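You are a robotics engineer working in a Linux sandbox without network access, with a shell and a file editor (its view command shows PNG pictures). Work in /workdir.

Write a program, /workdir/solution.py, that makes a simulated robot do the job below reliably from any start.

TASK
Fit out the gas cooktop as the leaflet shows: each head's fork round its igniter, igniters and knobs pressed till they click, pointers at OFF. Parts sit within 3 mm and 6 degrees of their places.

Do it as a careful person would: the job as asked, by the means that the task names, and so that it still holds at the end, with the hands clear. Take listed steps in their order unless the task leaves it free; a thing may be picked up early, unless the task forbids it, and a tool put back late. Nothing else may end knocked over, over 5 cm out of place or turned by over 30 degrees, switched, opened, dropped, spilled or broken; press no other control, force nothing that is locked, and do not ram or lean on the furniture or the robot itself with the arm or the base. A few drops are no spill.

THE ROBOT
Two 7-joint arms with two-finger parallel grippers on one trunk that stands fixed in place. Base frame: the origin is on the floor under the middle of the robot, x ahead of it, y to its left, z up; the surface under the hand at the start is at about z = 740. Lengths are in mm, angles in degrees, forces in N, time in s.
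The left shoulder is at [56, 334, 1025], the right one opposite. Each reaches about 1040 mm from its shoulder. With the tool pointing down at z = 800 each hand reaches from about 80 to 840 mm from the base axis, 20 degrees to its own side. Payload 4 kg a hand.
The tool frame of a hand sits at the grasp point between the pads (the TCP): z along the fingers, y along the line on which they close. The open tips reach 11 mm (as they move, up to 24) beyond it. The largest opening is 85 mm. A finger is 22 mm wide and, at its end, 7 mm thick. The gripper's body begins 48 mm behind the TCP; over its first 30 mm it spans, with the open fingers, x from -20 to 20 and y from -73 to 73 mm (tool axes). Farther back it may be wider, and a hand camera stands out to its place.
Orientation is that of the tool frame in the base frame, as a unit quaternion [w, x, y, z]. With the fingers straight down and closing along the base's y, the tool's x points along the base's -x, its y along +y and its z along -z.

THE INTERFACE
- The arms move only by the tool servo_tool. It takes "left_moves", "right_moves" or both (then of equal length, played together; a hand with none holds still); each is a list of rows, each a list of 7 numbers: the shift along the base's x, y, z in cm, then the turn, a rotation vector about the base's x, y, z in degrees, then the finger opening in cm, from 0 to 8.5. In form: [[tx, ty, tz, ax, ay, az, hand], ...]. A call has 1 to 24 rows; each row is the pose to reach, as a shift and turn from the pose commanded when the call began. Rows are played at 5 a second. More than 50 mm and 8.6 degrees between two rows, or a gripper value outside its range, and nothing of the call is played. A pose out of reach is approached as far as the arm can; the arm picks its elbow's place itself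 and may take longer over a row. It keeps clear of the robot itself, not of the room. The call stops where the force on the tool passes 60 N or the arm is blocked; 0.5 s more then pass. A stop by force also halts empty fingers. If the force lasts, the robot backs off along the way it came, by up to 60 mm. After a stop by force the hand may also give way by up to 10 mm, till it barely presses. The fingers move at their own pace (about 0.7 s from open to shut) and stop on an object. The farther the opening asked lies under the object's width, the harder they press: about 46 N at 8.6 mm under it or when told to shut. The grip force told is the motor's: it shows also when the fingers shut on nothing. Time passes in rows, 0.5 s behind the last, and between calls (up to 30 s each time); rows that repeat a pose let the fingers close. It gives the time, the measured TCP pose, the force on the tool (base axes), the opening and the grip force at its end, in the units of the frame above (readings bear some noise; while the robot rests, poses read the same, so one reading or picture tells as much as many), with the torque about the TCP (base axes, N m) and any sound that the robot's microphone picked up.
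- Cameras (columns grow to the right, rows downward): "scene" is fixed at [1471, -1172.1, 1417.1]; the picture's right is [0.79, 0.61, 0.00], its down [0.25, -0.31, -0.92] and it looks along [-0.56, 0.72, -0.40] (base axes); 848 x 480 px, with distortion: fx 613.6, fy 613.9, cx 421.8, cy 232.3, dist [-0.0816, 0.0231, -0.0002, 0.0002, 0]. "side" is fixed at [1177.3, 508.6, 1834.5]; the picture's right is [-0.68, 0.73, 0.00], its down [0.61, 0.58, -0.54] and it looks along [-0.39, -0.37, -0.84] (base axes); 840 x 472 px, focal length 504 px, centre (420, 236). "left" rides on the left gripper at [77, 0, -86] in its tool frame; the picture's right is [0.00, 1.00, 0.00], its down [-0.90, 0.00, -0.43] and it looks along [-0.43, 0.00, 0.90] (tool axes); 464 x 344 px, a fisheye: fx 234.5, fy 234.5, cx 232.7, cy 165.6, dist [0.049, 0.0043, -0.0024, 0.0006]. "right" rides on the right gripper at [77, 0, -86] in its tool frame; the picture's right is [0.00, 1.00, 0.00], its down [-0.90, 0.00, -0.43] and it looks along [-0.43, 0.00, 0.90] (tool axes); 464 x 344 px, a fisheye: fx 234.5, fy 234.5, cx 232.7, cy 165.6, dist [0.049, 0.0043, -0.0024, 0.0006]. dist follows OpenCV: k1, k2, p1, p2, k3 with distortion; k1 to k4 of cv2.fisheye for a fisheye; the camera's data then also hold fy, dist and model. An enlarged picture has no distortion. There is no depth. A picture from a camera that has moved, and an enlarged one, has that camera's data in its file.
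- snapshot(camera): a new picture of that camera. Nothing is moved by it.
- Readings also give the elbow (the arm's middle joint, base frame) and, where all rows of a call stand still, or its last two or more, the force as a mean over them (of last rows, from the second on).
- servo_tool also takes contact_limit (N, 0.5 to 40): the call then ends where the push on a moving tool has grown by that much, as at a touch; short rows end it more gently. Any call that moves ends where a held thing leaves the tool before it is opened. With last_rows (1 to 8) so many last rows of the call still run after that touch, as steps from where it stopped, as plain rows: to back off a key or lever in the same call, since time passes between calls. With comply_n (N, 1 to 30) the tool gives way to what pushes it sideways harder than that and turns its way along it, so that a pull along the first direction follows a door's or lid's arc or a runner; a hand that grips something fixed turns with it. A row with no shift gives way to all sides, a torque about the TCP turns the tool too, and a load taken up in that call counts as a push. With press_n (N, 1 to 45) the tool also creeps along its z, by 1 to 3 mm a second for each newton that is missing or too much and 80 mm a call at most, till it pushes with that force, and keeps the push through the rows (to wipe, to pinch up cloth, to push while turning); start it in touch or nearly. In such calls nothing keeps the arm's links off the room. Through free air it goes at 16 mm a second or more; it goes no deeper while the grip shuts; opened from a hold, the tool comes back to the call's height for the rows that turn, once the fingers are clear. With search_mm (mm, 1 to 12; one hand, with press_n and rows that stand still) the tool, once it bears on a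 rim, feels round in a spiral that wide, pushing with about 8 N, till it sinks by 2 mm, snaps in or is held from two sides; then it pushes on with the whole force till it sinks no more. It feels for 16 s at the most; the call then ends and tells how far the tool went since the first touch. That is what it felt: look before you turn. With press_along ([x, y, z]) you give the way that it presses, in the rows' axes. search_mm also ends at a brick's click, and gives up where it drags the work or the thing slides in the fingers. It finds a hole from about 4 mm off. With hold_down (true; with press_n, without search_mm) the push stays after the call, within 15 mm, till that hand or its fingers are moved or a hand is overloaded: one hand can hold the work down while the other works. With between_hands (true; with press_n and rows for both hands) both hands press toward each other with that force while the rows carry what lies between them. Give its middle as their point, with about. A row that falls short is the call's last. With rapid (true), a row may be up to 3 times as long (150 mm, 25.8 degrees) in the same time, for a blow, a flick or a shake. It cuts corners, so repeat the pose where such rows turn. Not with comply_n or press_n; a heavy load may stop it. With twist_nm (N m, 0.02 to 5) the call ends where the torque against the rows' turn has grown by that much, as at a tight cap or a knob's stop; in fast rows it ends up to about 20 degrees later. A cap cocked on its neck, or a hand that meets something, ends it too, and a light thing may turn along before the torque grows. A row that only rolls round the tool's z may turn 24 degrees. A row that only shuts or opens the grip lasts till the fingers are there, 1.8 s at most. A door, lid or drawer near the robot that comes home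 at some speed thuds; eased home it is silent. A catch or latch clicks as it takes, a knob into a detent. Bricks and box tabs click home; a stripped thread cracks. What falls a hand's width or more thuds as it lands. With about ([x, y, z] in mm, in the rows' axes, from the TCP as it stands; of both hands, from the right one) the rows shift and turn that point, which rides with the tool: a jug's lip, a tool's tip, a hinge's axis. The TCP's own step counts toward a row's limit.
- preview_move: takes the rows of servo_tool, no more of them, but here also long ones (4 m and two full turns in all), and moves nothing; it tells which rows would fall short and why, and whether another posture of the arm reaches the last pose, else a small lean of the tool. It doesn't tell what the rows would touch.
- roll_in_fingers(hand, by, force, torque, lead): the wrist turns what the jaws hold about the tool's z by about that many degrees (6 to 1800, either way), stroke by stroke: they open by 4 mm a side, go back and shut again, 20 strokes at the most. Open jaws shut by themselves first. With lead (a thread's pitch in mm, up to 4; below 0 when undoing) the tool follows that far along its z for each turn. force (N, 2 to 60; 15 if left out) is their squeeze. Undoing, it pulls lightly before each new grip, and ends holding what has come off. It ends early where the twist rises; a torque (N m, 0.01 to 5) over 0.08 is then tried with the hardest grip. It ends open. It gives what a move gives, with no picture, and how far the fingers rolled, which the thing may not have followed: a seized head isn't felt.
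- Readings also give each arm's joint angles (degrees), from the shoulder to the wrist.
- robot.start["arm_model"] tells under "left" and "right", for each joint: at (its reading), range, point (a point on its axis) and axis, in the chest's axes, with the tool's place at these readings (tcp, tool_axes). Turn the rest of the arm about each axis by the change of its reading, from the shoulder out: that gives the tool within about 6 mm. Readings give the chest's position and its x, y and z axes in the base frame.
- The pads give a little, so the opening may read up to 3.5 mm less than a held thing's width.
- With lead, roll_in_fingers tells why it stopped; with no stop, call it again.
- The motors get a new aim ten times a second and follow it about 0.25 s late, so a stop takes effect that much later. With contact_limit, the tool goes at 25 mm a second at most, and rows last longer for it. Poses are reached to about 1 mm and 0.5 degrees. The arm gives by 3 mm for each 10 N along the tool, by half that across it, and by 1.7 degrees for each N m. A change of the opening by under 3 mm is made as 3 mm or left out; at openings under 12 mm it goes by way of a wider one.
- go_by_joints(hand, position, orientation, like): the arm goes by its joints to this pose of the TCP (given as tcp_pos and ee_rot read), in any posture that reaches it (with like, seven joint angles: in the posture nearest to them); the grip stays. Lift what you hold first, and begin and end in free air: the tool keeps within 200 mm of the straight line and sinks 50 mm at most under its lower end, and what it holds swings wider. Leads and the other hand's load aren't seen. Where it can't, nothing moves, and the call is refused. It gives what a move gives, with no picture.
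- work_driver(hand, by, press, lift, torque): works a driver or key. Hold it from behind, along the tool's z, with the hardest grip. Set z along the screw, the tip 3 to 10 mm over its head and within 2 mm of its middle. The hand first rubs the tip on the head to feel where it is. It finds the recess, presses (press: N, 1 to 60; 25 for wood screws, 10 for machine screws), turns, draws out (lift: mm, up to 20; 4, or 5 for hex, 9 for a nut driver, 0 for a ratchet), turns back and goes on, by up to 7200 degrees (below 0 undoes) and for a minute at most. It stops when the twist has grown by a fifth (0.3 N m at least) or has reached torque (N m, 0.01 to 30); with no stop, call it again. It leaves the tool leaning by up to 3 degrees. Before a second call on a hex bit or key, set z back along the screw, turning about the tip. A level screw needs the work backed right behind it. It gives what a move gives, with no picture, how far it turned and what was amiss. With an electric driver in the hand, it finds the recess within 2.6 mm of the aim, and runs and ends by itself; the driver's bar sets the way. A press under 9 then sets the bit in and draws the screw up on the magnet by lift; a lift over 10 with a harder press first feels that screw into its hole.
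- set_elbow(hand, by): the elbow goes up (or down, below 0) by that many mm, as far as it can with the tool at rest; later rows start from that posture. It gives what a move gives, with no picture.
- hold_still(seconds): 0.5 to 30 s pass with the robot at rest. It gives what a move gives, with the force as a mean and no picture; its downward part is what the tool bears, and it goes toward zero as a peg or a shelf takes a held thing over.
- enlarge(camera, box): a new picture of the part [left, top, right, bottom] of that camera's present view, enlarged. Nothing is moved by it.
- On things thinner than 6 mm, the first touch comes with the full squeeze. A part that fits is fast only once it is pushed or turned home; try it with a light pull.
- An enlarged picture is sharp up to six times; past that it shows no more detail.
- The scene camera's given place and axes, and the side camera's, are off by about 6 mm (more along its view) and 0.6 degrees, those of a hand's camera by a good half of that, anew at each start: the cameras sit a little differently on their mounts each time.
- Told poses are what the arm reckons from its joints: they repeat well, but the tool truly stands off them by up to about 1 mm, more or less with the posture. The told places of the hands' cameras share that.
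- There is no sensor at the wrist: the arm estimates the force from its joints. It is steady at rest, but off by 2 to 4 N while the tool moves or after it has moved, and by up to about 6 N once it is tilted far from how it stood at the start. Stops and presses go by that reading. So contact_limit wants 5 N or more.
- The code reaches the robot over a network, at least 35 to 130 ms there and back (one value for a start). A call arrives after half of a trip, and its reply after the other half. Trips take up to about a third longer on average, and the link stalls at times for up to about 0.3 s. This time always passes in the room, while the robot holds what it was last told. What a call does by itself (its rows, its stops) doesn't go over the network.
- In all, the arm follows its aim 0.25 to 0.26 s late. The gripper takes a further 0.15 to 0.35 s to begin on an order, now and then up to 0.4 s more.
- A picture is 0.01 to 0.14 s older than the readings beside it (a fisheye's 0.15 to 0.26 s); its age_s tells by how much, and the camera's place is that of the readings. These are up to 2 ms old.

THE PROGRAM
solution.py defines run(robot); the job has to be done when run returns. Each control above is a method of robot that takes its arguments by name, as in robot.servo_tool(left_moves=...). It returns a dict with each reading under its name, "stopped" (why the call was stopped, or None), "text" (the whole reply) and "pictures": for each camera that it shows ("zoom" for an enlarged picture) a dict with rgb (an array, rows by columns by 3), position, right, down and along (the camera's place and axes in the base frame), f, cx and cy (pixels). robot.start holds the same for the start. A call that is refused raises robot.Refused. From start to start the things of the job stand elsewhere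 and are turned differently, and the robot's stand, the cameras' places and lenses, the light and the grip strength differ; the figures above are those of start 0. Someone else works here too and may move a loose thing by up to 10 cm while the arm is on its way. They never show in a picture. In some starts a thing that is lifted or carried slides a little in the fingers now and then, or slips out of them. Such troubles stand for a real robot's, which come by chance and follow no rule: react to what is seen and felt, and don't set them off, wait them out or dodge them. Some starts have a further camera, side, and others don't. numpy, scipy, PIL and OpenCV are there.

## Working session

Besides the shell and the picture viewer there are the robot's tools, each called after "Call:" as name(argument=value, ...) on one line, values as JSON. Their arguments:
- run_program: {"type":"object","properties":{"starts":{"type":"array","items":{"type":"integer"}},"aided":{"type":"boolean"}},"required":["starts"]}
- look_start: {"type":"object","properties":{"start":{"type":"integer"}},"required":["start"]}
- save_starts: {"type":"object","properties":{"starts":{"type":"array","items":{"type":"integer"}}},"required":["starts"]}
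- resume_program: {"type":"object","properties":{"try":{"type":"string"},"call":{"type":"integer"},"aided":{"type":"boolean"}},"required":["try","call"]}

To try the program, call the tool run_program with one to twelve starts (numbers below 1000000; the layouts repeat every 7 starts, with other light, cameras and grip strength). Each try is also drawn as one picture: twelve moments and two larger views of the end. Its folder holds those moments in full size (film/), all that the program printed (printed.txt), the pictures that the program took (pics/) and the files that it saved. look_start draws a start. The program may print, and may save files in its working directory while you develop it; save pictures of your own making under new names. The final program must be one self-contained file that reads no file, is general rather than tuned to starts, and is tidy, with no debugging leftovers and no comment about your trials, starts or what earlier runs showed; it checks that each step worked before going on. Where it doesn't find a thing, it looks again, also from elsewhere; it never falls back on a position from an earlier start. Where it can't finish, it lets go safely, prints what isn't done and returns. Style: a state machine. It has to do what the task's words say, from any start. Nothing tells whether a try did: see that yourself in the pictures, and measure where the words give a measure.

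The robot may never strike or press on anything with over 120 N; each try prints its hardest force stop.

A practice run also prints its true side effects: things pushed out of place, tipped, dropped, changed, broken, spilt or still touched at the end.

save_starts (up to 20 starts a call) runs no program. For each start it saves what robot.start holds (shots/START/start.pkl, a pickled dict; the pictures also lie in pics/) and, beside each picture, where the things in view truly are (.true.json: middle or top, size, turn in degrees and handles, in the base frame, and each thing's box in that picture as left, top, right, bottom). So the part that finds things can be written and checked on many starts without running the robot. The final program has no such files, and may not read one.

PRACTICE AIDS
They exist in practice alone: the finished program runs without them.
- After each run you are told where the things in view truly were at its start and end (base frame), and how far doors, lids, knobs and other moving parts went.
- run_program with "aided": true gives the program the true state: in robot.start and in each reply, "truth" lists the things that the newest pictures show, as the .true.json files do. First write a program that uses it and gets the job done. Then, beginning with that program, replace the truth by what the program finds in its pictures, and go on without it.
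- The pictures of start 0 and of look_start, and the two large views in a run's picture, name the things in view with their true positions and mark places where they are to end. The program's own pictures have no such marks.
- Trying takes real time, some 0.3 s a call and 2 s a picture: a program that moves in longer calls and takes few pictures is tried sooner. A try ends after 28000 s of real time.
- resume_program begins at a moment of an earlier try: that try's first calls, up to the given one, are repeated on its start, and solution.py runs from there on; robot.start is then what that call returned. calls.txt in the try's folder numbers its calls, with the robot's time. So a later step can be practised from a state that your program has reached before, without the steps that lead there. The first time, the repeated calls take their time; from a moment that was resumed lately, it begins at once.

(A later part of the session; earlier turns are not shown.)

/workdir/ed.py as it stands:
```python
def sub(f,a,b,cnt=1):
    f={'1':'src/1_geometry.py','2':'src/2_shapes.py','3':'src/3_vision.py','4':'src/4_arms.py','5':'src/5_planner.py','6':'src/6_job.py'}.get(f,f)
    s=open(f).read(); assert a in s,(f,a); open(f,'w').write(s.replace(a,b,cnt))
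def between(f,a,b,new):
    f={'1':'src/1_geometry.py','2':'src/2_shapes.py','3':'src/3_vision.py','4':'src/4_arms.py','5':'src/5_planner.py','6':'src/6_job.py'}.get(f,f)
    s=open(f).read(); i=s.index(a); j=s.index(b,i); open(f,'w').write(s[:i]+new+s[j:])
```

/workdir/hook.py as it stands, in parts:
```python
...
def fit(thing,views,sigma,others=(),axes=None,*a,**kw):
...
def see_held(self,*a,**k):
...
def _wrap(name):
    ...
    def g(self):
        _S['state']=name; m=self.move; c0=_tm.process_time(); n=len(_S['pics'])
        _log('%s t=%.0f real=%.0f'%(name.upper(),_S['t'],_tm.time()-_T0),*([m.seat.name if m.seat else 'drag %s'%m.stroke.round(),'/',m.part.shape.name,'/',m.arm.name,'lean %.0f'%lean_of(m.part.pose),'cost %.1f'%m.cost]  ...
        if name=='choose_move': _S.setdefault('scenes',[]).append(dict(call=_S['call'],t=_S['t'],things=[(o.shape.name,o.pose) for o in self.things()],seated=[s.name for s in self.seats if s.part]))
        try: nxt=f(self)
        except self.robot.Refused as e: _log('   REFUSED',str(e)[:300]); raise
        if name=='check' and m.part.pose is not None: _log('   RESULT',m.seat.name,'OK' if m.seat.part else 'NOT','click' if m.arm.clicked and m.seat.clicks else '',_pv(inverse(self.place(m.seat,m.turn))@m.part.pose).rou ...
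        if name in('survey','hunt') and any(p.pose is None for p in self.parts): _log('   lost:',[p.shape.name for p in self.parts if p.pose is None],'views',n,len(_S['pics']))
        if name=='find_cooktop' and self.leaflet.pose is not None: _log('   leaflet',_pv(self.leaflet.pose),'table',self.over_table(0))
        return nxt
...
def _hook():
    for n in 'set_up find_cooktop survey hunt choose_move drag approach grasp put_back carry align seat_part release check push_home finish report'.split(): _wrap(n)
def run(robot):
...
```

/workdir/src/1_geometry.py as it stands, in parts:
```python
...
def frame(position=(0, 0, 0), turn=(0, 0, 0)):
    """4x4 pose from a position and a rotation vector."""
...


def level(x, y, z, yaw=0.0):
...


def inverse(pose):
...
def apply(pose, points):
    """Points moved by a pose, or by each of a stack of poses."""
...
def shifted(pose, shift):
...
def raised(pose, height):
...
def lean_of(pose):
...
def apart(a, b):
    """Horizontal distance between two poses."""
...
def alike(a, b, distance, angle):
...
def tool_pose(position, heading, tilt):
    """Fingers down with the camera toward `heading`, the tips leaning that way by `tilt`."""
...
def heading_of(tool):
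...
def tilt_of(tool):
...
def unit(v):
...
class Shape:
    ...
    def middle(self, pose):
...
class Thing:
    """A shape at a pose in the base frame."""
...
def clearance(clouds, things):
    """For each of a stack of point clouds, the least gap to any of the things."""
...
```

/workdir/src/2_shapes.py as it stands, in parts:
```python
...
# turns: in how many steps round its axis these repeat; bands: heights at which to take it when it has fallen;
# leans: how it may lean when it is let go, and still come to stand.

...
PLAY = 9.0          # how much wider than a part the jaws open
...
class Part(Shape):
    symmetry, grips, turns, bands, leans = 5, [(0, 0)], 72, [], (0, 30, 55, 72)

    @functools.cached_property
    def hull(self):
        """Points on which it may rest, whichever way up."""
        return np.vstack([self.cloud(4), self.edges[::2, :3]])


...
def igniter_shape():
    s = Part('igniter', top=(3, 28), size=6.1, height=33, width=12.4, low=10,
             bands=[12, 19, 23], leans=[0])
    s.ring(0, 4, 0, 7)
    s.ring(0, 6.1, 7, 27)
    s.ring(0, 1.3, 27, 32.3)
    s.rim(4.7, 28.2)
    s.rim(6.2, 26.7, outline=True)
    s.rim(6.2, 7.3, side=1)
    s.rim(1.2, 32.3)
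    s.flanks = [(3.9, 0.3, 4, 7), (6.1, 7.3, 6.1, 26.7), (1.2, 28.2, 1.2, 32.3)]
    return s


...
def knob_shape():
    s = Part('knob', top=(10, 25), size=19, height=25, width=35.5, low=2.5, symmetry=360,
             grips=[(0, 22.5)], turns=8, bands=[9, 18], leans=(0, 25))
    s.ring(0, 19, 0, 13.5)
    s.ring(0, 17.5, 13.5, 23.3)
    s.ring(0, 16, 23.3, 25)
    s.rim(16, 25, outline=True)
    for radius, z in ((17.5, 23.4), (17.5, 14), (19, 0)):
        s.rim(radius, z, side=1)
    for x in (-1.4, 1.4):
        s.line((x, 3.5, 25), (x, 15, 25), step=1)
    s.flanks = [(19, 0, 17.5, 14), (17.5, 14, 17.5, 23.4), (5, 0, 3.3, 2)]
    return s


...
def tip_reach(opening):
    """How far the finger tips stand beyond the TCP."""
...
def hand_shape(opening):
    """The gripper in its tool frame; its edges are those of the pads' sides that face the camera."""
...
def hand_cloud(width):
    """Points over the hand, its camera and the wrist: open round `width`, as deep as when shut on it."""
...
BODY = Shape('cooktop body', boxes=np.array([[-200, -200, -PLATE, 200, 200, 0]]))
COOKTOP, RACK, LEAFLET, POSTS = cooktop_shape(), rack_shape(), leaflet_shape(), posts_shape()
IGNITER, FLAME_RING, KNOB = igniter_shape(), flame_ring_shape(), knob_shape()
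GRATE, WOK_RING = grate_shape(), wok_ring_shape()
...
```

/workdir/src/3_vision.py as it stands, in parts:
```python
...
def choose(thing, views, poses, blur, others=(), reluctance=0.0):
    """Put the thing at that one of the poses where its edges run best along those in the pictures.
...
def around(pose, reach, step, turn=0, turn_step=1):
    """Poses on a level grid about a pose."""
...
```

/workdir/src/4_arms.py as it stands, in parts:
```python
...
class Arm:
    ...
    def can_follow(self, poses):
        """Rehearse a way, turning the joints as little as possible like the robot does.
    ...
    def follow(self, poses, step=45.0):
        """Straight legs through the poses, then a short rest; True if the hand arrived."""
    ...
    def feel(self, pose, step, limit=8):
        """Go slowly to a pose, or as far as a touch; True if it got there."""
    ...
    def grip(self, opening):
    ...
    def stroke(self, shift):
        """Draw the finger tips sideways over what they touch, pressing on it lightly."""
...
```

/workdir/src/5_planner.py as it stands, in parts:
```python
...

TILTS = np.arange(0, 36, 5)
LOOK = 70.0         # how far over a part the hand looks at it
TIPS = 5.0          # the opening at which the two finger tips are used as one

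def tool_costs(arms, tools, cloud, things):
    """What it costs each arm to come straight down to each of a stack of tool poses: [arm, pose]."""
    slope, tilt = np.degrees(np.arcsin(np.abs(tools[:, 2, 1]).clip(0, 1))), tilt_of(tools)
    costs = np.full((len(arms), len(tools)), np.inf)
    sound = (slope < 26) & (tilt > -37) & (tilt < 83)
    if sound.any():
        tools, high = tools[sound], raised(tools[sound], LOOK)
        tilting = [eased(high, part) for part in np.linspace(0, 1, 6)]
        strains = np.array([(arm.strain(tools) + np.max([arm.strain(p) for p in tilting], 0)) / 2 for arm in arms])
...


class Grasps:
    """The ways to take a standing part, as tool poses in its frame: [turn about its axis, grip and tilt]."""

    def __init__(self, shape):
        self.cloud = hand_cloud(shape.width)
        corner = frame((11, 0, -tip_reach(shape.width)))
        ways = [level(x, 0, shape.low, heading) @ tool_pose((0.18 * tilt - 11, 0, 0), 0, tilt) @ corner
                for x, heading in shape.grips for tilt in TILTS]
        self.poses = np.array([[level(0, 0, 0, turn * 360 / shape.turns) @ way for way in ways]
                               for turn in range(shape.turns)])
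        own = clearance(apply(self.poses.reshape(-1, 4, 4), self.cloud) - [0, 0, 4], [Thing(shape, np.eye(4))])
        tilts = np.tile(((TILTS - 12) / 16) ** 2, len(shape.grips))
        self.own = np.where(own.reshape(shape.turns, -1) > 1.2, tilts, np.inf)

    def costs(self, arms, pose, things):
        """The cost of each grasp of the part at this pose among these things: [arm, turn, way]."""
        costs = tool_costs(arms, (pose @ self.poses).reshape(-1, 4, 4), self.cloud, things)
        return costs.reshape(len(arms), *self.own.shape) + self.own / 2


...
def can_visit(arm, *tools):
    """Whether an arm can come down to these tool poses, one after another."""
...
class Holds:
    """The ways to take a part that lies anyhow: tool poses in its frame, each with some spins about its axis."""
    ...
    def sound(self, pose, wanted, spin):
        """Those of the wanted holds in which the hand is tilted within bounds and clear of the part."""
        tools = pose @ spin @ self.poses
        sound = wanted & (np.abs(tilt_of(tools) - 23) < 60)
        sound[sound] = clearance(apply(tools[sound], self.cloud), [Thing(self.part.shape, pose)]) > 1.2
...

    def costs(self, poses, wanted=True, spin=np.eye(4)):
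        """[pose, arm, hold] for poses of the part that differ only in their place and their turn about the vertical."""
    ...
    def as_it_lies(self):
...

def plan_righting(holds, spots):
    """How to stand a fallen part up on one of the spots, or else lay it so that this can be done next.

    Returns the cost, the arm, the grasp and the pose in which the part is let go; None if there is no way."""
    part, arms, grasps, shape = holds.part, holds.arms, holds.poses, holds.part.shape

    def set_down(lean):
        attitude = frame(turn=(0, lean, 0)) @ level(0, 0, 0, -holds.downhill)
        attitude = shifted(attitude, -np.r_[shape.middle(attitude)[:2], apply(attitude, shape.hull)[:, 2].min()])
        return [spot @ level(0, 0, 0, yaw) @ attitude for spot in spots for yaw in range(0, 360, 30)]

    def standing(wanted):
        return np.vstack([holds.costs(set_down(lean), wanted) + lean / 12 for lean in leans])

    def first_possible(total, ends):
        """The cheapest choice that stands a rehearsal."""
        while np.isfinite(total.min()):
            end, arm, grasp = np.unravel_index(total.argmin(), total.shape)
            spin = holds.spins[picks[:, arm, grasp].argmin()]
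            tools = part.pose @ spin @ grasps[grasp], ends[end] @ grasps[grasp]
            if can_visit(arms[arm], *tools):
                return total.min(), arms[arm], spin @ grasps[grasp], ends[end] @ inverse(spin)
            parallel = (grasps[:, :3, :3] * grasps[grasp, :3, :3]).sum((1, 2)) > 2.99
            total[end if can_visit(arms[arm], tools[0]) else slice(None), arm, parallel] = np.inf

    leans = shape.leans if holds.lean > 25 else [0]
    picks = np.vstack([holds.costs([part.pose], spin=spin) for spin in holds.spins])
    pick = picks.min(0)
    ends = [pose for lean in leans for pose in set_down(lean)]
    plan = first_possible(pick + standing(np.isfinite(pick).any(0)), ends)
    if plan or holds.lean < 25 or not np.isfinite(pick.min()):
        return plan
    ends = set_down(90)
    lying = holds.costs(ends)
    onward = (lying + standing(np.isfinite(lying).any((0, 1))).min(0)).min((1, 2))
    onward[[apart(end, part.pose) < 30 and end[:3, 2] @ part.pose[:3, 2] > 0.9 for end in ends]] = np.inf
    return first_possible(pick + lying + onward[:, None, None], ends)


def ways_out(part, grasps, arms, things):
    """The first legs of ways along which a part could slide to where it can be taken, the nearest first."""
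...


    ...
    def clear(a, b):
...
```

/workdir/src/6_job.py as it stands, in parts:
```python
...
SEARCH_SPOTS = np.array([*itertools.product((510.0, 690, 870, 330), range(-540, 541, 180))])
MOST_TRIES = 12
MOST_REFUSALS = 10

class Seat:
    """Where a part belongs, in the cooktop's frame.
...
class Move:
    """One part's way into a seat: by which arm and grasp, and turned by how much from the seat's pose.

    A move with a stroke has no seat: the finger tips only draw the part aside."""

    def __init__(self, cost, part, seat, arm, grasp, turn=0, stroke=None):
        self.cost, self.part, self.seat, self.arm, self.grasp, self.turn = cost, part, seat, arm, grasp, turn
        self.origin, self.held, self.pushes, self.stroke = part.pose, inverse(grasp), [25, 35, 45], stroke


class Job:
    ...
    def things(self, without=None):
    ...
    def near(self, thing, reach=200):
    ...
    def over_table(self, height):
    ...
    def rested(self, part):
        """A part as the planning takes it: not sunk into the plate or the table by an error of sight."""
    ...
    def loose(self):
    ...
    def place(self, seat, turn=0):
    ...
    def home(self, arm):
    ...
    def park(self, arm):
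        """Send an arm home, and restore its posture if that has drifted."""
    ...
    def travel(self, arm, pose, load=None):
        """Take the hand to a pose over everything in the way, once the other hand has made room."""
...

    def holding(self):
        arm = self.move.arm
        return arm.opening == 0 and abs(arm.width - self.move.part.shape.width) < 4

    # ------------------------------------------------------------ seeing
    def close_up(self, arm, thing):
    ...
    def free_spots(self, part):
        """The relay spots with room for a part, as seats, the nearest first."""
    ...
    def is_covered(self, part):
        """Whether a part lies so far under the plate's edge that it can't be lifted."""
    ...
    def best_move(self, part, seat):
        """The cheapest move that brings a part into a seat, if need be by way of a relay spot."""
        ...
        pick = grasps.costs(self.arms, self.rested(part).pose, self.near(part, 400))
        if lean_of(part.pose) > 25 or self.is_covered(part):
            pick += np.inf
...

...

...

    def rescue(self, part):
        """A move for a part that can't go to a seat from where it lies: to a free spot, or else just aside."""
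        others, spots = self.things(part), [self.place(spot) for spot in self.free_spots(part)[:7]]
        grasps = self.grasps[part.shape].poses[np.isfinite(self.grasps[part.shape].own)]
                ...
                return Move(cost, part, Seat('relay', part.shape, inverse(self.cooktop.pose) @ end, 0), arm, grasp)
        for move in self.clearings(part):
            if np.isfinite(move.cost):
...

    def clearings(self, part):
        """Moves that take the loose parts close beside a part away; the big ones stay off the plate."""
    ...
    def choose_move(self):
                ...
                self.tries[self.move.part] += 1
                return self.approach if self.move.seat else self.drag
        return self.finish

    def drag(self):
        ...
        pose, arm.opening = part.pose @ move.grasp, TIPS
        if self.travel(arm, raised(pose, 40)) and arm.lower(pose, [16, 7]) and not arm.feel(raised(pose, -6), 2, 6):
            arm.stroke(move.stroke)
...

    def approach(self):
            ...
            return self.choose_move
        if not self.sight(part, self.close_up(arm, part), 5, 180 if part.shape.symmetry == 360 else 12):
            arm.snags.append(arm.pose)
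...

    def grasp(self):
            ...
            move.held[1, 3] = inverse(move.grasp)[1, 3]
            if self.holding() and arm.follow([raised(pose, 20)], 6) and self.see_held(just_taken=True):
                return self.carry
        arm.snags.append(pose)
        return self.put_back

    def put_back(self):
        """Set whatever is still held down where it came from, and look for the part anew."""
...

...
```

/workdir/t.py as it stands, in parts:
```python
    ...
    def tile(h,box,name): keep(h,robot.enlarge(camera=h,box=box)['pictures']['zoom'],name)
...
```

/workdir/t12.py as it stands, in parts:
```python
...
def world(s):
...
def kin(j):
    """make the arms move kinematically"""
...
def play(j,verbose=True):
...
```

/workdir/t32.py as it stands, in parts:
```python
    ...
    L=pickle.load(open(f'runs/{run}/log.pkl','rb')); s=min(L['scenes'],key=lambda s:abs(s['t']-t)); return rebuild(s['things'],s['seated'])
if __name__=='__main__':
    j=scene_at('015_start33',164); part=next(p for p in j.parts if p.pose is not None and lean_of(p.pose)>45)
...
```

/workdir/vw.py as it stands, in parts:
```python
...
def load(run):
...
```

```bash
cd /workdir && python3 - <<'E'
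from ed import *
between('5','def plan_righting','def ways_out','''def plan_righting(holds, spots):
    """How to stand a fallen part up on one of the spots, or else lay it so that this can be done next.

    Returns the cost, the arm, the grasp and the pose in which the part is let go; None if there is no way."""
    part, arms, grasps, shape = holds.part, holds.arms, holds.poses, holds.part.shape

    def lowest(pose):
        return apply(pose, shape.hull)[:, 2].min()

    def set_down(lean):
        attitude = frame(turn=(0, lean, 0)) @ level(0, 0, 0, -holds.downhill)
        depth = max(lowest(attitude @ level(0, 0, 0, spin)) for spin in (0, 180))
        attitude = shifted(attitude, -np.r_[shape.middle(attitude)[:2], depth])
        return [spot @ level(0, 0, 0, yaw) @ attitude for spot in spots for yaw in range(0, 360, 30)]

    def standing(wanted):
        return np.vstack([holds.costs(set_down(lean), wanted) + (lean / 25) ** 2 for lean in leans])

    def first_possible(total, ends):
        """The cheapest choice that stands a rehearsal."""
        while np.isfinite(total.min()):
            end, arm, grasp = np.unravel_index(total.argmin(), total.shape)
            spin = holds.spins[picks[:, arm, grasp].argmin()]
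            pose = ends[end] @ inverse(spin)
            pose = raised(pose, max(spots[end // 12 % len(spots)][2, 3] - lowest(pose), 0))
            tools = part.pose @ spin @ grasps[grasp], pose @ spin @ grasps[grasp]
            if can_visit(arms[arm], *tools):
                return total.min(), arms[arm], spin @ grasps[grasp], pose
            parallel = (grasps[:, :3, :3] * grasps[grasp, :3, :3]).sum((1, 2)) > 2.99
            total[end if can_visit(arms[arm], tools[0]) else slice(None), arm, parallel] = np.inf

    leans = shape.leans if holds.lean > 25 else [0]
    picks = np.vstack([holds.costs([part.pose], spin=spin) for spin in holds.spins])
    pick = picks.min(0)
    ends = [pose for lean in leans for pose in set_down(lean)]
    plan = first_possible(pick + standing(np.isfinite(pick).any(0)), ends)
    if holds.lean < 25 or not np.isfinite(pick.min()) or plan and plan[0] < 15:
        return plan
    ends = set_down(shape.lies)
    lying = holds.costs(ends)
    onward = (lying + standing(np.isfinite(lying).any((0, 1))).min(0)).min((1, 2))
    onward[[apart(end, part.pose) < 30 and end[:3, 2] @ part.pose[:3, 2] > 0.9 for end in ends]] = np.inf
    plans = [plan, first_possible(pick + lying + onward[:, None, None] + 3, ends)]
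    return min(filter(None, plans), key=lambda plan: plan[0], default=None)


''')
sub('2',"symmetry, grips, turns, bands, leans = 5, [(0, 0)], 72, [], (0, 30, 55, 72)","symmetry, grips, turns, bands, leans, lies = 5, [(0, 0)], 72, [], (0, 30, 45, 55, 63, 70), 180")
sub('2',"bands=[12, 19, 23], leans=[0])","bands=[12, 19, 23], leans=[0], lies=90)")
sub('2',"bands=[9, 18], leans=(0, 25))","bands=[9, 18], leans=(0, 25), lies=90)")
sub('2',"# leans: how it may lean when it is let go, and still come to stand.","# leans: how it may lean when it is let go, and still come to stand; lies: at which lean it stays lying.")
E
cat > t52.py <<'E'
import sys,os,copy
A=sys.argv[1:]; sys.argv=['x']
from t32 import *
def staged(s,name):
    j=world(s); kin(j)
    for st in j.steps:
        last=any(x.name==name for x in st)
        for x in st:
            if x.name==name: tgt=x
            elif not last or rng.random()<.5:
                x.part=next(p for p in j.loose() if p.shape is x.shape); x.part.pose=j.place(x)
        if last: break
    return j,tgt,next(p for p in j.loose() if p.shape is tgt.shape)
def lay(j,part,lean):
    sh=part.shape; side=np.sign(part.pose[1,3]); others=j.things(part)
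    while 1:
        if rng.random()<.7: xy=np.array([rng.uniform(440,850),j.cooktop.pose[1,3]+side*(205+sh.size*.8+abs(rng.normal(0,60)))])
        else: xy=apply(j.cooktop.pose,(*rng.uniform(-180,180,2),0))[:2]
        z=786 if np.abs(apply(inverse(j.cooktop.pose),(*xy,0))[:2]).max()<200 else 740
        P=level(0,0,0,rng.uniform(0,360))@frame(turn=(0,lean,0))@level(0,0,0,rng.uniform(0,360)); P=shifted(P,np.r_[xy-sh.middle(P)[:2],z-apply(P,sh.hull)[:,2].min()])
        H=apply(P,np.vstack([sh.hull,[0,0,0],[0,0,sh.height]]))+[0,0,.5]
        if clearance(H[None],[Thing(BODY,o.pose) if o.shape is COOKTOP and z==740 else o for o in others])[0]>0: part.pose=P; return
def solve(j,seat,part,steps=7):
    out='%s %s:'%(part.shape.name,part.shape.middle(part.pose).round()); t0=time.time(); ok=False
    for n in range(steps):
        m=j.best_move(part,seat)
        if not np.isfinite(m.cost): m=j.rescue(part)
        if not m: out+=' STUCK'; break
        j.move=m; a=m.part.pose@m.grasp
        if m.seat:
            b=j.place(m.seat,m.turn)
            if m.part is not part: out+=' clear(%s)'%m.part.shape.name
            else: out+=' [%s c%.0f h%.0f t%.0f>h%.0f t%.0f L%.0f @%.0f,%.0f]'%(m.arm.name[0],m.cost,heading_of(a),tilt_of(a),heading_of(b@m.grasp),tilt_of(b@m.grasp),lean_of(b),*b[:2,3])
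            if not play(j,False): out+='FAILPLAY'
            m.seat.part=None
            if m.part is part and lean_of(b)<75: ok=True; break
        else:
            out+=' drag%s'%m.stroke[:2].round(); ax=unit(part.pose[:3,2]*[1,1,0]); al=ax*(ax@m.stroke); part.pose=shifted(part.pose,al+(m.stroke-al)/2 if part.shape is IGNITER else m.stroke)
    print('OK ' if ok else 'BAD',out,'%.0fs'%(time.time()-t0),flush=True)
if __name__=='__main__':
    names=A[2].split(','); lean=float(A[3]) if len(A)>3 else 180
    for seed in range(int(A[0]),int(A[1])):
        rng=np.random.default_rng(seed); j,seat,part=staged(seed%7,names[seed%len(names)].replace('_',' ')); lay(j,part,lean); print(seed,end=' '); solve(j,seat,part)
E
export OMP_NUM_THREADS=1; N=large_head,medium_head,small_head,flame_ring,large_cap,medium_cap,small_cap,small_knob; timeout 560 python3 t52.py 0 8 $N > /tmp/a.txt 2>&1 & timeout 560 python3 t52.py 8 16 $N > /tmp/b.txt 2>&1; wait; cat /tmp/a.txt /tmp/b.txt | tr -s ' '
```

```text
0 BAD large head [ 563. -321. 746.]: clear(large cap) drag[-14. 0.] drag[-14. 0.] drag[-14. 0.] drag[-14. 0.] drag[-14. 0.] drag[-14. 0.] 68s
1 BAD medium head [ 665. -245. 746.]: clear(small head) drag[ 0. -14.] drag[-14. 0.] drag[-14. 0.] drag[-14. 0.] drag[-14. 0.] drag[-14. 0.] 41s
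2 BAD small head [ 630. -157. 792.]: drag[ 0. -14.] drag[-14. 0.] drag[-14. 0.] drag[-14. 0.] drag[-14. 0.] drag[-14. 0.] drag[-14. 0.] 111s
3 BAD flame ring [636. 235. 747.]: clear(medium cap) drag[-14. 29.] drag[-14. 0.] drag[-14. 0.] drag[-14. 0.] drag[-14. 0.] clear(small cap) 42s
4 BAD large cap [ 797. -250. 746.]: drag[-29. -14.] drag[-14. 0.] drag[-14. 0.] drag[-14. 0.] drag[-14. 0.] drag[-14. 0.] drag[-14. 0.] 55s
5 BAD medium cap [557. 283. 746.]: clear(small cap) drag[-14. 0.] drag[-14. 0.] drag[-14. 0.] drag[-14. 0.] drag[-14. 0.] drag[-14. 0.] 56s
6 BAD small cap [594. 294. 746.]: drag[-14. 0.] drag[-14. 0.] drag[-14. 0.] drag[-14. 0.] drag[-14. 0.] drag[-14. 0.] drag[-14. 0.] 60s
7 OK knob [ 725. -116. 798.]: [r c9 h50 t70>h28 t-20 L90 @597,-337] [r c4 h28 t30>h-2 t-35 L25 @491,-339] 20s
8 OK large head [ 484. -315. 746.]: [r c16 h30 t-30>h60 t80 L70 @714,-48] 13s
9 BAD medium head [528. 165. 792.]: drag[-14. 0.] drag[-14. 0.] drag[-14. 0.] drag[-14. 0.] drag[ 0. -14.] drag[ 0. -14.] drag[ 0. -14.] 49s
10 BAD small head [ 662. -134. 792.]: drag[-14. 0.] drag[ 0. -14.] drag[-14. 0.] drag[ 0. -14.] drag[-14. 0.] drag[-14. 0.] drag[-14. 0.] 98s
11 BAD flame ring [680. 57. 793.]: drag[-14. 0.] drag[-14. 0.] drag[-14. 0.] drag[-14. 0.] drag[ 0. -14.] drag[-14. 0.] drag[ 0. -14.] 58s
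12 BAD large cap [ 514. -342. 746.]: drag[-14. 0.] drag[-14. 0.] drag[ 0. -14.] drag[-14. 0.] drag[ 0. -14.] drag[-14. 0.] drag[-14. 0.] 63s
13 BAD medium cap [620. 265. 746.]: drag[-14. 0.] clear(small cap) drag[-14. 0.] drag[-14. 0.] drag[-14. 0.] drag[-14. 0.] drag[-14. 0.] 59s
14 BAD small cap [611. 116. 792.]: drag[-14. 0.] drag[ 0. 14.] drag[-14. 0.] drag[ 0. 14.] drag[-14. 0.] drag[-14. 0.] drag[-14. 0.] 65s
15 OK knob [458. 256. 752.]: [l c10 h70 t-30>h-30 t60 L90 @634,168] [l c2 h-30 t-10>h-60 t55 L25 @722,-103] 20s
```

```bash
cd /workdir && python3 - <<'E'
from ed import *
sub('5','sound = (slope < 26) & (tilt > -37) & (tilt < 83)','sound = (slope < 26) & (np.abs(tilt - 20) < STEEPEST)')
sub('5','sound = wanted & (np.abs(tilt_of(tools) - 23) < 60)','sound = wanted & (np.abs(tilt_of(tools) - 20) < STEEPEST)')
sub('5','''TILTS = np.arange(0, 36, 5)
''','''TILTS = np.arange(0, 36, 5)
STEEPEST = 76.0     # how far the hand may tilt either way from its usual 20 degrees, to turn a part over
''')
sub('6','for spot in self.free_spots(part)[:7]]','for spot in self.free_spots(part)]')
E
export OMP_NUM_THREADS=1; N=large_head,medium_head,small_head,flame_ring,large_cap,medium_cap,small_cap,small_knob; timeout 560 python3 t52.py 0 8 $N > /tmp/a.txt 2>&1 & timeout 560 python3 t52.py 8 16 $N > /tmp/b.txt 2>&1; wait; cat /tmp/a.txt /tmp/b.txt | tr -s ' '
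```

```text
0 BAD large head [ 563. -321. 746.]: clear(large cap) drag[-14. 0.] drag[-14. 0.] drag[-14. 0.] drag[-14. 0.] drag[-14. 0.] drag[-14. 0.] 84s
1 BAD medium head [ 665. -245. 746.]: clear(small head) drag[ 0. -29.] drag[-14. 0.] drag[-14. 0.] drag[-14. 0.] drag[-14. 0.] drag[-14. 0.] 44s
2 OK small head [ 630. -157. 792.]: [r c14 h-50 t-40>h30 t77 L63 @731,-193] 11s
3 BAD flame ring [636. 235. 747.]: clear(medium cap) drag[-14. 29.] drag[-14. 0.] drag[-14. 0.] drag[-14. 0.] drag[-14. 0.] clear(small cap) 50s
4 BAD large cap [ 797. -250. 746.]: drag[-43. -14.] drag[-14. 0.] drag[-14. 0.] drag[-14. 0.] drag[-14. 0.] drag[-14. 0.] drag[-14. 0.] 91s
5 BAD medium cap [557. 283. 746.]: clear(small cap) drag[-14. 0.] drag[-14. 0.] drag[-14. 0.] drag[-14. 0.] drag[-14. 0.] drag[-14. 0.] 67s
6 BAD small cap [594. 294. 746.]: drag[-14. 0.] drag[-14. 0.] drag[-14. 0.] drag[-14. 0.] drag[-14. 0.] drag[-14. 0.] drag[-14. 0.] 121s
7 OK knob [ 725. -116. 798.]: [l c9 h-70 t70>h-32 t-20 L90 @619,310] [l c4 h-32 t30>h-2 t-35 L25 @514,320] 69s
8 OK large head [ 484. -315. 746.]: [r c16 h30 t-30>h60 t80 L70 @714,-48] 18s
9 BAD medium head [528. 165. 792.]: drag[-14. 0.] drag[-14. 0.] drag[-14. 0.] drag[-14. 0.] drag[ 0. -14.] drag[ 0. -14.] drag[ 0. -14.] 59s
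10 OK small head [ 662. -134. 792.]: [r c14 h-70 t-40>h55 t77 L63 @732,-74] 8s
11 BAD flame ring [680. 57. 793.]: drag[-14. 0.] drag[-14. 0.] drag[-14. 0.] drag[-14. 0.] drag[ 0. -14.] drag[-14. 0.] drag[ 0. -14.] 101s
12 BAD large cap [ 514. -342. 746.]: drag[-14. 0.] drag[-14. 0.] drag[ 0. -14.] drag[-14. 0.] drag[ 0. -14.] drag[-14. 0.] drag[-14. 0.] 80s
13 BAD medium cap [620. 265. 746.]: drag[-14. 0.] clear(small cap) drag[-14. 0.] drag[-14. 0.] drag[-14. 0.] drag[-14. 0.] drag[-14. 0.] 105s
14 BAD small cap [611. 116. 792.]: drag[-14. 0.] drag[ 0. 14.] drag[-14. 0.] drag[ 0. 14.] drag[-14. 0.] drag[-14. 0.] drag[-14. 0.] 115s
15 OK knob [458. 256. 752.]: [l c10 h70 t-30>h-30 t60 L90 @634,168] [l c2 h-30 t-10>h-60 t55 L25 @722,-103] 54s
```

```bash
cd /workdir && cat > t53.py <<'E'
import sys; B=sys.argv[1:]; sys.argv=['x']
from t52 import *
import t52
seed=int(B[0]); names='large_head,medium_head,small_head,flame_ring,large_cap,medium_cap,small_cap,small_knob'.split(','); t52.rng=np.random.default_rng(seed); j,seat,part=staged(seed%7,names[seed%8].replace('_',' ')); lay(j,part,180)
sh=part.shape; H=Holds(part,j.arms,j.things(part))
def rng_(c,poses):
    T=np.array([tilt_of(p@H.poses) for p in poses])[:,None]+0*c; t=T[c<12]; return '%4.0f..%3.0f'%(t.min(),t.max()) if len(t) else '    -    '
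c=np.vstack([H.costs([part.pose@s]) for s in H.spins]); print('pick',rng_(c,[part.pose@s for s in H.spins]))
for lean in (180,45,63): 
    att=frame(turn=(0,lean,0))@level(0,0,0,-H.downhill); t=tilt_of(att@H.poses)[H.sound(att,True,np.eye(4))]; print('own',lean,t.min(),t.max())
for s in j.free_spots(part):
    S=j.place(s); o=''
    for lean in (180,45,63):
        att=frame(turn=(0,lean,0))@level(0,0,0,-H.downhill); att=shifted(att,-np.r_[sh.middle(att)[:2],apply(att,sh.hull)[:,2].min()]); P=[S@level(0,0,0,y)@att for y in range(0,360,30)]; o+='  L%d '%lean+rng_(H.costs(P),P)
    print(S[:3,3].round(),o)
E
python3 t53.py 6 & python3 t53.py 11 > /tmp/b.txt; wait; cat /tmp/b.txt
```

```text
pick  -10.. 10
own 180 -50.000000000000014 90.00000000000003
own 45 -55.0 95.0
own 63 -52.99999999999999 92.99999999999999
[609. 320. 740.]   L180  -10.. 10  L45  -45.. 55  L63  -47.. 57
[509. 313. 740.]   L180  -10.. 10  L45  -35.. 55  L63  -43.. 57
[709. 327. 740.]   L180  -10.. 10  L45  -45.. 65  L63  -47.. 67
[672. 144. 786.]   L180  -10.. 10  L45  -55.. 85  L63  -53.. 87
[701. 437. 740.]   L180  -10.. 10  L45  -45.. 65  L63  -47.. 67
[789. 333. 740.]   L180   10.. 10  L45    5.. 65  L63    3.. 73
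[694. 546. 740.]   L180  -10.. 10  L45  -45.. 55  L63  -47.. 63
[820.  24. 786.]   L180     -      L45   25.. 75  L63   23.. 83
[758. -56. 786.]   L180   10.. 10  L45   15.. 75  L63   13.. 83
[ 770. -120.  786.]   L180   10.. 10  L45   15.. 75  L63    7.. 83
[ 774. -180.  786.]   L180   10.. 10  L45    5.. 75  L63    7.. 87
[ 655. -338.  740.]   L180  -10.. 10  L45  -35.. 65  L63  -37.. 63
[ 555. -345.  740.]   L180  -10.. 10  L45  -45.. 55  L63  -47.. 63
[ 755. -331.  740.]   L180  -10.. 10  L45  -25.. 45  L63  -23.. 53
[ 835. -326.  740.]   L180     -      L45   15.. 55  L63   13.. 63
[ 571. -565.  740.]   L180  -10.. 10  L45  -45.. 45  L63  -43.. 57
pick    0..  0
own 180 -50.000000000000014 90.00000000000003
own 45 -55.0 95.0
own 63 -52.99999999999999 92.99999999999999
[669. 145. 786.]   L180    0..  0  L45  -55.. 85  L63  -53.. 87
[755. -55. 786.]   L180     -      L45   15.. 75  L63   13.. 83
[817.  25. 786.]   L180     -      L45   25.. 75  L63   23.. 83
[ 767. -119.  786.]   L180     -      L45   15.. 85  L63    7.. 87
[ 771. -179.  786.]   L180     -      L45    5.. 85  L63    7.. 83
[786. 334. 740.]   L180     -      L45    5.. 75  L63    3.. 77
[506. 314. 740.]   L180    0..  0  L45  -45.. 65  L63  -43.. 63
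[698. 438. 740.]   L180    0..  0  L45  -45.. 75  L63  -53.. 77
[ 752. -330.  740.]   L180    0..  0  L45  -25.. 55  L63  -27.. 63
[ 652. -337.  740.]   L180    0..  0  L45  -35.. 65  L63  -37.. 67
[ 832. -325.  740.]   L180     -      L45   15.. 65  L63   13.. 67
[ 552. -344.  740.]   L180    0..  0  L45  -45.. 65  L63  -47.. 63
[691. 547. 740.]   L180    0..  0  L45  -45.. 65  L63  -47.. 77/workdir/t53.py:7: RuntimeWarning: invalid value encountered in multiply
  T=np.array([tilt_of(p@H.poses) for p in poses])[:,None]+0*c; t=T[c<12]; return '%4.0f..%3.0f'%(t.min(),t.max()) if len(t) else '    -    '
/workdir/t53.py:7: RuntimeWarning: invalid value encountered in multiply
  T=np.array([tilt_of(p@H.poses) for p in poses])[:,None]+0*c; t=T[c<12]; return '%4.0f..%3.0f'%(t.min(),t.max()) if len(t) else '    -    '
```

```bash
cd /workdir && python3 - <<'E'
from ed import *
sub('5','sound = (slope < 26) & (np.abs(tilt - 20) < STEEPEST)','sound = (slope < 26) & (tilt > -37) & (tilt < 83)')
sub('5','sound = wanted & (np.abs(tilt_of(tools) - 20) < STEEPEST)','sound = wanted & (np.abs(tilt_of(tools) - 23) < 60)')
sub('5','''STEEPEST = 76.0     # how far the hand may tilt either way from its usual 20 degrees, to turn a part over
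''','')
sub('6','for spot in self.free_spots(part)]\n        grasps','for spot in self.free_spots(part)[:7]]\n        grasps')
sub('2',"symmetry, grips, turns, bands, leans, lies = 5, [(0, 0)], 72, [], (0, 30, 45, 55, 63, 70), 180","symmetry, grips, turns, bands, leans, flat = 5, [(0, 0)], 72, [], (0, 30, 55, 72), True")
sub('2',"leans=[0], lies=90)","leans=[0], flat=False)")
sub('2',"leans=(0, 25), lies=90)","leans=(0, 25), flat=False)")
sub('2',"; lies: at which lean it stays lying.","; flat: it won't stay lying on its side.")
sub('5',"+ (lean / 25) ** 2 for lean in leans])","+ lean / 12 for lean in leans])")
between('5',"    if holds.lean < 25 or not np.isfinite(pick.min()) or plan and","def ways_out",'''    if plan or shape.flat or holds.lean < 25 or not np.isfinite(pick.min()):
        return plan
    ends = set_down(90)
    lying = holds.costs(ends)
    onward = (lying + standing(np.isfinite(lying).any((0, 1))).min(0)).min((1, 2))
    onward[[apart(end, part.pose) < 30 and end[:3, 2] @ part.pose[:3, 2] > 0.9 for end in ends]] = np.inf
    return first_possible(pick + lying + onward[:, None, None], ends)


''')
between('5','class Grasps:','    def costs(self, arms, pose, things):','''class Grasps:
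    """The ways to take a standing part, or an overturned one, as tool poses in its frame:
    [turn about its axis, grip and tilt]."""

    def __init__(self, shape, overturned=False):
        self.cloud = hand_cloud(shape.width)
        corner = frame((11, 0, -tip_reach(shape.width)))
        depth = frame((0, 0, shape.height - 1), (180, 0, 0)) if overturned else level(0, 0, shape.low)
        ways = [depth @ level(x, 0, 0, heading)
                @ tool_pose((min(tilt * (0.5 if overturned else 0.18), 8) - 11, 0, 0), 0, tilt) @ corner
                for x, heading in shape.grips for tilt in TILTS]
        self.poses = np.array([[level(0, 0, 0, turn * 360 / shape.turns) @ way for way in ways]
                               for turn in range(shape.turns)])
        upward = inverse(depth) @ self.poses.reshape(-1, 4, 4)
        own = clearance(apply(upward, self.cloud) - [0, 0, 4], [Thing(shape, inverse(depth))])
        tilts = np.tile(((TILTS - (0 if overturned else 12)) / 16) ** 2, len(shape.grips))
        self.own = np.where(own.reshape(shape.turns, -1) > 1.2, tilts, np.inf)

''')
sub('6','''    A move with a stroke has no seat: the finger tips only draw the part aside."""

    def __init__(self, cost, part, seat, arm, grasp, turn=0, stroke=None):
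        self.cost, self.part, self.seat, self.arm, self.grasp, self.turn = cost, part, seat, arm, grasp, turn
        self.origin, self.held, self.pushes, self.stroke = part.pose, inverse(grasp), [25, 35, 45], stroke
''','''    Two kinds have no seat: with a stroke, the finger tips only draw the part aside; with a meeting, the part
    is brought to that pose, where the onward move of the other hand begins."""

    def __init__(self, cost, part, seat, arm, grasp, turn=0, stroke=None, meeting=None, onward=None):
        self.cost, self.part, self.seat, self.arm, self.grasp, self.turn = cost, part, seat, arm, grasp, turn
        self.stroke, self.meeting, self.onward = stroke, meeting, onward
        self.origin, self.held, self.pushes = part.pose, inverse(grasp), [25, 35, 45]
''')
between('6','    def rescue(self, part):','        for move in self.clearings(part):','''    def turning_over(self, part, grasps):
        """A move that brings an overturned part between the hands, and on from the other one to a free spot.

        At the meeting its top faces the taker, whose camera is on top, while the giver's is in front."""
        picks, spots = grasps.costs(self.arms, self.rested(part).pose, self.near(part, 400)), self.free_spots(part)
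        if not (spots and np.isfinite(picks.min())):
            return None
        index, turn, way = np.unravel_index(picks.argmin(), picks.shape)
        giver, taker, grasp = self.arms[index], self.arms[1 - index], grasps.poses[turn, way]
        across = frame((MEETING[0], 0, self.over_table(MEETING[1])), (90 * giver.side, 0, 0))
        meeting = max(around(across, 0, 1, 180, 5), key=lambda pose: (pose @ grasp)[0, 0])
        hold = max(self.grasps[part.shape].poses[:, 0], key=lambda pose: (meeting @ pose)[2, 0])
        hold = raised(hold, max(5.5 - part.shape.low, 0))
        ends = [*itertools.product(spots, range(0, 360, 15))]
        tools = np.array([self.place(*end) @ hold for end in ends])
        costs = tool_costs([taker], tools, grasps.cloud, self.things(part))[0]
        costs += np.linalg.norm((tools - meeting)[:, :2, 3], axis=1) / 200
        spot, turn = ends[costs.argmin()]
        onward = Move(costs.min(), part, spot, taker, hold, turn)
        onward.origin = self.place(spot, turn)
        if np.isfinite(onward.cost):
            return Move(picks.min() + onward.cost, part, None, giver, grasp, meeting=meeting, onward=onward)

    def rescue(self, part):
        """A move for a part that can't go to a seat from where it lies: to a free spot, or else just aside."""
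        others, spots = self.things(part), [self.place(spot) for spot in self.free_spots(part)[:7]]
        overturned = part.shape.flat and lean_of(part.pose) > 125
        table = Grasps(part.shape, overturned)
        grasps, liftable = table.poses[np.isfinite(table.own)], spots and not self.is_covered(part)
        move = overturned and liftable and self.turning_over(part, table)
        if move:
            return move
        if part.shape.bands and not (overturned and lean_of(part.pose) > 160):
            holds = Holds(self.rested(part), self.arms, others)
            grasps = holds.as_it_lies() if holds.lean > 25 else grasps
            plan = liftable and plan_righting(holds, spots)
            if plan:
                cost, arm, grasp, end = plan
                return Move(cost, part, Seat('relay', part.shape, inverse(self.cooktop.pose) @ end, 0), arm, grasp)
''')
sub('6','''MOST_TRIES = 12
''','''MEETING = (600, 200)        # how far ahead and how high over the table one hand passes a part to the other
MOST_TRIES = 12
''')
sub('6','return self.approach if self.move.seat else self.drag','return self.approach if self.move.stroke is None else self.drag')
sub('6','''self.see_held(just_taken=True):
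                return self.carry
''','''self.see_held(just_taken=True):
                return self.carry if move.seat else self.hand_over
''')
sub('6','''    def put_back(self):''','''    def hand_over(self):
        """Pass an overturned part to the other hand, which then holds it the right way up."""
        move, giver, part, onward = self.move, self.move.arm, self.move.part, self.move.onward
        taker, homes = onward.arm, {arm: self.home(arm) for arm in self.arms}

        def back(pose, distance):
            return pose @ frame((0, 0, -distance))

        self.park(taker)
        taker.opening = min(part.shape.width + PLAY, 85)
        if not (self.travel(giver, homes[giver], part) and self.see_held()):
            return self.put_back
        ready = giver.follow([move.meeting @ inverse(move.held)], 35)
        part.pose = giver.pose @ move.held
        if ready and self.holding() and taker.follow([back(part.pose @ onward.grasp, LOOK)]):
            views, hand = self.close_up(taker, part), [Thing(hand_shape(giver.width), giver.pose)]
            choose(part, views, around(part.pose, 5, 1), 0.6, hand)
            seen = fit(part, views, (2, 2, 2, 1, 1, 1), hand) > 0.45
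            pose = part.pose @ onward.grasp
            if seen and all(taker.follow([back(pose, gap)], 25) for gap in (26, 16)) and taker.feel(pose, 5):
                taker.grip(0)
                onward.held = inverse(taker.pose) @ part.pose
                self.move = onward if self.holding(onward) else move
        first, second = (giver, taker) if self.move is onward else (taker, giver)
        first.grip(part.shape.width + PLAY)
        if not alike(first.pose, homes[first], 6, 4):
            first.follow([back(first.pose, LOOK), homes[first]], 35)
        second.follow([homes[second]], 35)
        return self.carry if self.move is onward else self.put_back

    def put_back(self):''')
sub('6','''    def holding(self):
        arm = self.move.arm
        return arm.opening == 0 and abs(arm.width - self.move.part.shape.width) < 4
''','''    def holding(self, move=None):
        move = move or self.move
        return move.arm.opening == 0 and abs(move.arm.width - move.part.shape.width) < 4
''')
sub('6','arm.feel(raised(pose, -6), 2, 6)','arm.feel(raised(pose, -12), 2, 6)')
sub('6','if lean_of(part.pose) > 25 or self.is_covered(part):','if lean_of(part.pose) > (25 if part.shape.bands else 70) or self.is_covered(part):')
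sub('6','5, 180 if part.shape.symmetry == 360 else 12):','5, 12 if part.shape is GRATE else part.shape.symmetry / 2):')
sub('hook.py',"[m.seat.name if m.seat else 'drag %s'%m.stroke.round(),","[m.seat.name if m.seat else 'handover' if m.onward else 'drag %s'%m.stroke.round(),")
sub('hook.py',"grasp put_back","grasp hand_over put_back")
E
cat > t54.py <<'E'
import sys; B=sys.argv[1:]; sys.argv=['x']
from t52 import *
import t52
names='large_head,medium_head,small_head,flame_ring,large_cap,medium_cap,small_cap,wok_ring'.split(',')
for seed in range(int(B[0]),int(B[1])):
    t52.rng=np.random.default_rng(seed); j,seat,part=staged(seed%7,names[seed%8].replace('_',' ')); lay(j,part,180); t0=time.time(); out='%d %s %s:'%(seed,part.shape.name,part.pose[:3,3].round())
    for n in range(6):
        m=j.move=j.rescue(part)
        if not m: out+=' STUCK'; break
        if m.onward:
            g,t=m.arm,m.onward.arm; a=part.pose@m.grasp; j.park(t); j.park(g); ok=[j.travel(g,raised(a,LOOK))]; j.park(g)
            G=m.meeting@m.grasp; T=m.meeting@m.onward.grasp; ok+=[g.can_follow([G]),t.can_follow([T@frame((0,0,-70)),T])]; g.least=t.least=999; g.follow([G]); t.follow([T@frame((0,0,-70)),T])
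            gap=np.min(np.linalg.norm(apply(G,hand_cloud(part.shape.width-PLAY))[::2,None]-apply(T,hand_cloud(part.shape.width-PLAY))[::2],axis=2))
            out+=' hand %s c%.1f h%.0f t%.0f %s gap %.0f room %.0f %.0f q %s %s -> %s'%(g.name[0],m.cost,heading_of(a),tilt_of(a),ok,gap,g.least,t.least,g.joints.round(),t.joints.round(),m.onward.origin[:2,3].round()); break
        if m.seat: out+=' move(%s)'%m.part.shape.name; play(j,False); m.seat.part=None
        else: out+=' drag%s'%m.stroke[:2].round(); part.pose=shifted(part.pose,m.stroke)
    print(out,'%.0fs'%(time.time()-t0),flush=True)
E
export OMP_NUM_THREADS=1; timeout 560 python3 t54.py 0 12 > /tmp/a.txt 2>&1 & timeout 560 python3 t54.py 12 24 > /tmp/b.txt 2>&1; wait; cat /tmp/a.txt /tmp/b.txt | tr -s ' '; python3 -c "
import pickle;print(pickle.load(open('shots/0/start.pkl','rb'))['arm_model']['left']['range'])"
```

```text
0 large head [ 563. -321. 752.]: hand r c2.3 h5 t0 [True, np.True_, np.True_] gap 28 room 15 35 q [-10. 67. -21. 84. -78. 75. 58.] [-16. 68. -28. 84. -72. 71. 146.] -> [712. 423.] 0s
1 medium head [ 665. -245. 752.]: hand r c15.4 h128 t30 [True, np.True_, np.True_] gap 23 room 35 35 q [ -8. 60. -21. 117. -123. 72. 96.] [-16. 68. -27. 84. -72. 71. 146.] -> [595. 562.] 1s
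2 small head [ 630. -157. 798.]: hand r c1.4 h-40 t0 [True, np.True_, np.True_] gap 14 room 48 35 q [-11. 67. -21. 85. -78. 75. 58.] [-16. 68. -27. 84. -72. 71. 146.] -> [656. 140.] 1s
3 flame ring [636. 235. 754.]: move(medium cap) drag[14. 14.] hand l c4.0 h-101 t10 [True, np.True_, np.True_] gap 26 room 58 35 q [-10. 63. -19. 96. -92. 71. 70.] [-16. 68. -27. 84. -72. 71. 146.] -> [ 589. -333.] 5s
4 large cap [ 797. -250. 753.]: hand r c6.6 h78 t35 [True, np.False_, np.True_] gap 32 room -10 35 q [ -4. 60. -20. 120. -132. 76. 101.] [-16. 68. -28. 84. -72. 71. 146.] -> [669. 145.] 0s
5 medium cap [557. 283. 753.]: move(small cap) drag[-14. 0.] drag[-14. 0.] drag[-14. 0.] drag[-14. 0.] drag[-14. 0.] 13s
6 small cap [594. 294. 753.]: hand l c1.7 h-5 t-0 [True, np.True_, np.True_] gap 17 room 44 35 q [-11. 67. -21. 85. -78. 75. 58.] [-16. 68. -27. 84. -72. 71. 146.] -> [ 655. -338.] 1s
7 wok ring [506. 312. 764.]: hand l c2.0 h3 t0 [True, np.True_, np.True_] gap 43 room 57 14 q [-11. 73. -22. 82. -77. 73. 61.] [-15. 72. -29. 71. -68. 73. 136.] -> [ 586. -343.] 1s
8 large head [ 484. -315. 752.]: move(large cap) drag[-14. 0.] drag[-14. 0.] drag[-14. 0.] drag[-14. 0.] drag[-14. 0.] 15s
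9 medium head [528. 165. 798.]: hand l c2.8 h-21 t0 [True, np.True_, np.True_] gap 21 room 57 35 q [-11. 67. -21. 85. -78. 75. 58.] [-16. 68. -27. 84. -72. 71. 146.] -> [ 606. -560.] 1s
10 small head [ 662. -134. 798.]: hand r c1.0 h31 t5 [True, np.True_, np.True_] gap 14 room 56 35 q [-12. 65. -21. 91. -84. 72. 63.] [-16. 68. -27. 84. -72. 71. 146.] -> [681. 141.] 1s
11 flame ring [680. 57. 800.]: hand l c2.2 h-69 t5 [True, np.True_, np.True_] gap 27 room 56 35 q [-11. 65. -22. 90. -84. 71. 63.] [-16. 68. -28. 84. -72. 71. 146.] -> [ 652. -337.] 1s
12 large cap [ 514. -342. 753.]: hand r c1.0 h32 t0 [True, np.True_, np.True_] gap 31 room 46 35 q [-10. 66. -20. 84. -79. 75. 58.] [-16. 68. -28. 84. -72. 71. 146.] -> [682. 137.] 1s
13 medium cap [620. 265. 753.]: hand l c2.6 h-59 t5 [True, np.True_, np.True_] gap 23 room 57 35 q [-11. 65. -21. 91. -84. 72. 64.] [-16. 68. -28. 84. -72. 71. 146.] -> [ 655. -338.] 1s
14 small cap [611. 116. 799.]: hand l c1.3 h-17 t-0 [True, np.True_, np.True_] gap 17 room 57 16 q [-11. 67. -21. 84. -78. 75. 58.] [-16. 68. -27. 84. -72. 71. 146.] -> [ 721. -197.] 1s
15 wok ring [774. 349. 764.]: hand l c2.0 h20 t5 [True, np.True_, np.True_] gap 42 room 56 35 q [-11. 72. -23. 88. -83. 70. 68.] [-15. 73. -29. 71. -68. 73. 136.] -> [ 595. -318.] 1s
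16 large head [ 557. -174. 798.]: hand r c2.3 h36 t0 [True, np.True_, np.True_] gap 28 room 47 35 q [-10. 67. -21. 85. -78. 75. 58.] [-16. 68. -28. 84. -72. 71. 146.] -> [506. 320.] 1s
17 medium head [ 591. -362. 752.]: move(grate) drag[-14. 0.] drag[-14. 0.] drag[-14. 0.] drag[-14. 0.] drag[-14. 0.] 17s
18 small head [ 635. -409. 752.]: hand r c0.9 h-27 t-0 [True, np.True_, np.True_] gap 14 room 46 35 q [-11. 66. -21. 85. -78. 75. 58.] [-16. 68. -27. 84. -72. 71. 146.] -> [669. 145.] 1s
19 flame ring [677. 88. 800.]: drag[-14. 0.] drag[-14. 0.] drag[-14. 0.] drag[ 0. -14.] drag[ 0. -14.] drag[ 0. -14.] 15s
20 large cap [ 654. -261. 753.]: hand r c2.4 h90 t5 [True, np.True_, np.True_] gap 30 room 57 35 q [-11. 65. -21. 90. -84. 72. 63.] [-16. 68. -28. 84. -72. 71. 146.] -> [672. 144.] 1s
 UNFOLD left [-11. -0. -16. 0. 6. -1. -4.]
21 medium cap [440. 221. 753.]: move(small cap) drag[-29. 0.] hand l c1.6 h-9 t-0 [True, np.True_, np.True_] gap 24 room 57 16 q [-11. 67. -21. 84. -78. 75. 58.] [-16. 68. -27. 84. -72. 71. 146.] -> [ 721. -197.] 5s
22 small cap [708. 322. 753.]: hand l c2.6 h-71 t0 [True, np.True_, np.True_] gap 17 room 57 35 q [-11. 66. -20. 85. -79. 75. 58.] [-16. 68. -27. 84. -72. 71. 146.] -> [ 595. -318.] 1s
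23 wok ring [583. 260. 764.]: drag[ 0. 14.] hand l c2.0 h0 t0 [True, np.True_, np.True_] gap 43 room 56 35 q [-11. 73. -22. 82. -77. 73. 61.] [-15. 73. -29. 71. -68. 73. 136.] -> [ 606. -340.] 4s
[[-175.0, 175.0], [-126.0, 126.0], [-175.0, 175.0], [2.0, 145.0], [-175.0, 175.0], [-117.0, 117.0], [-175.0, 175.0]]
```

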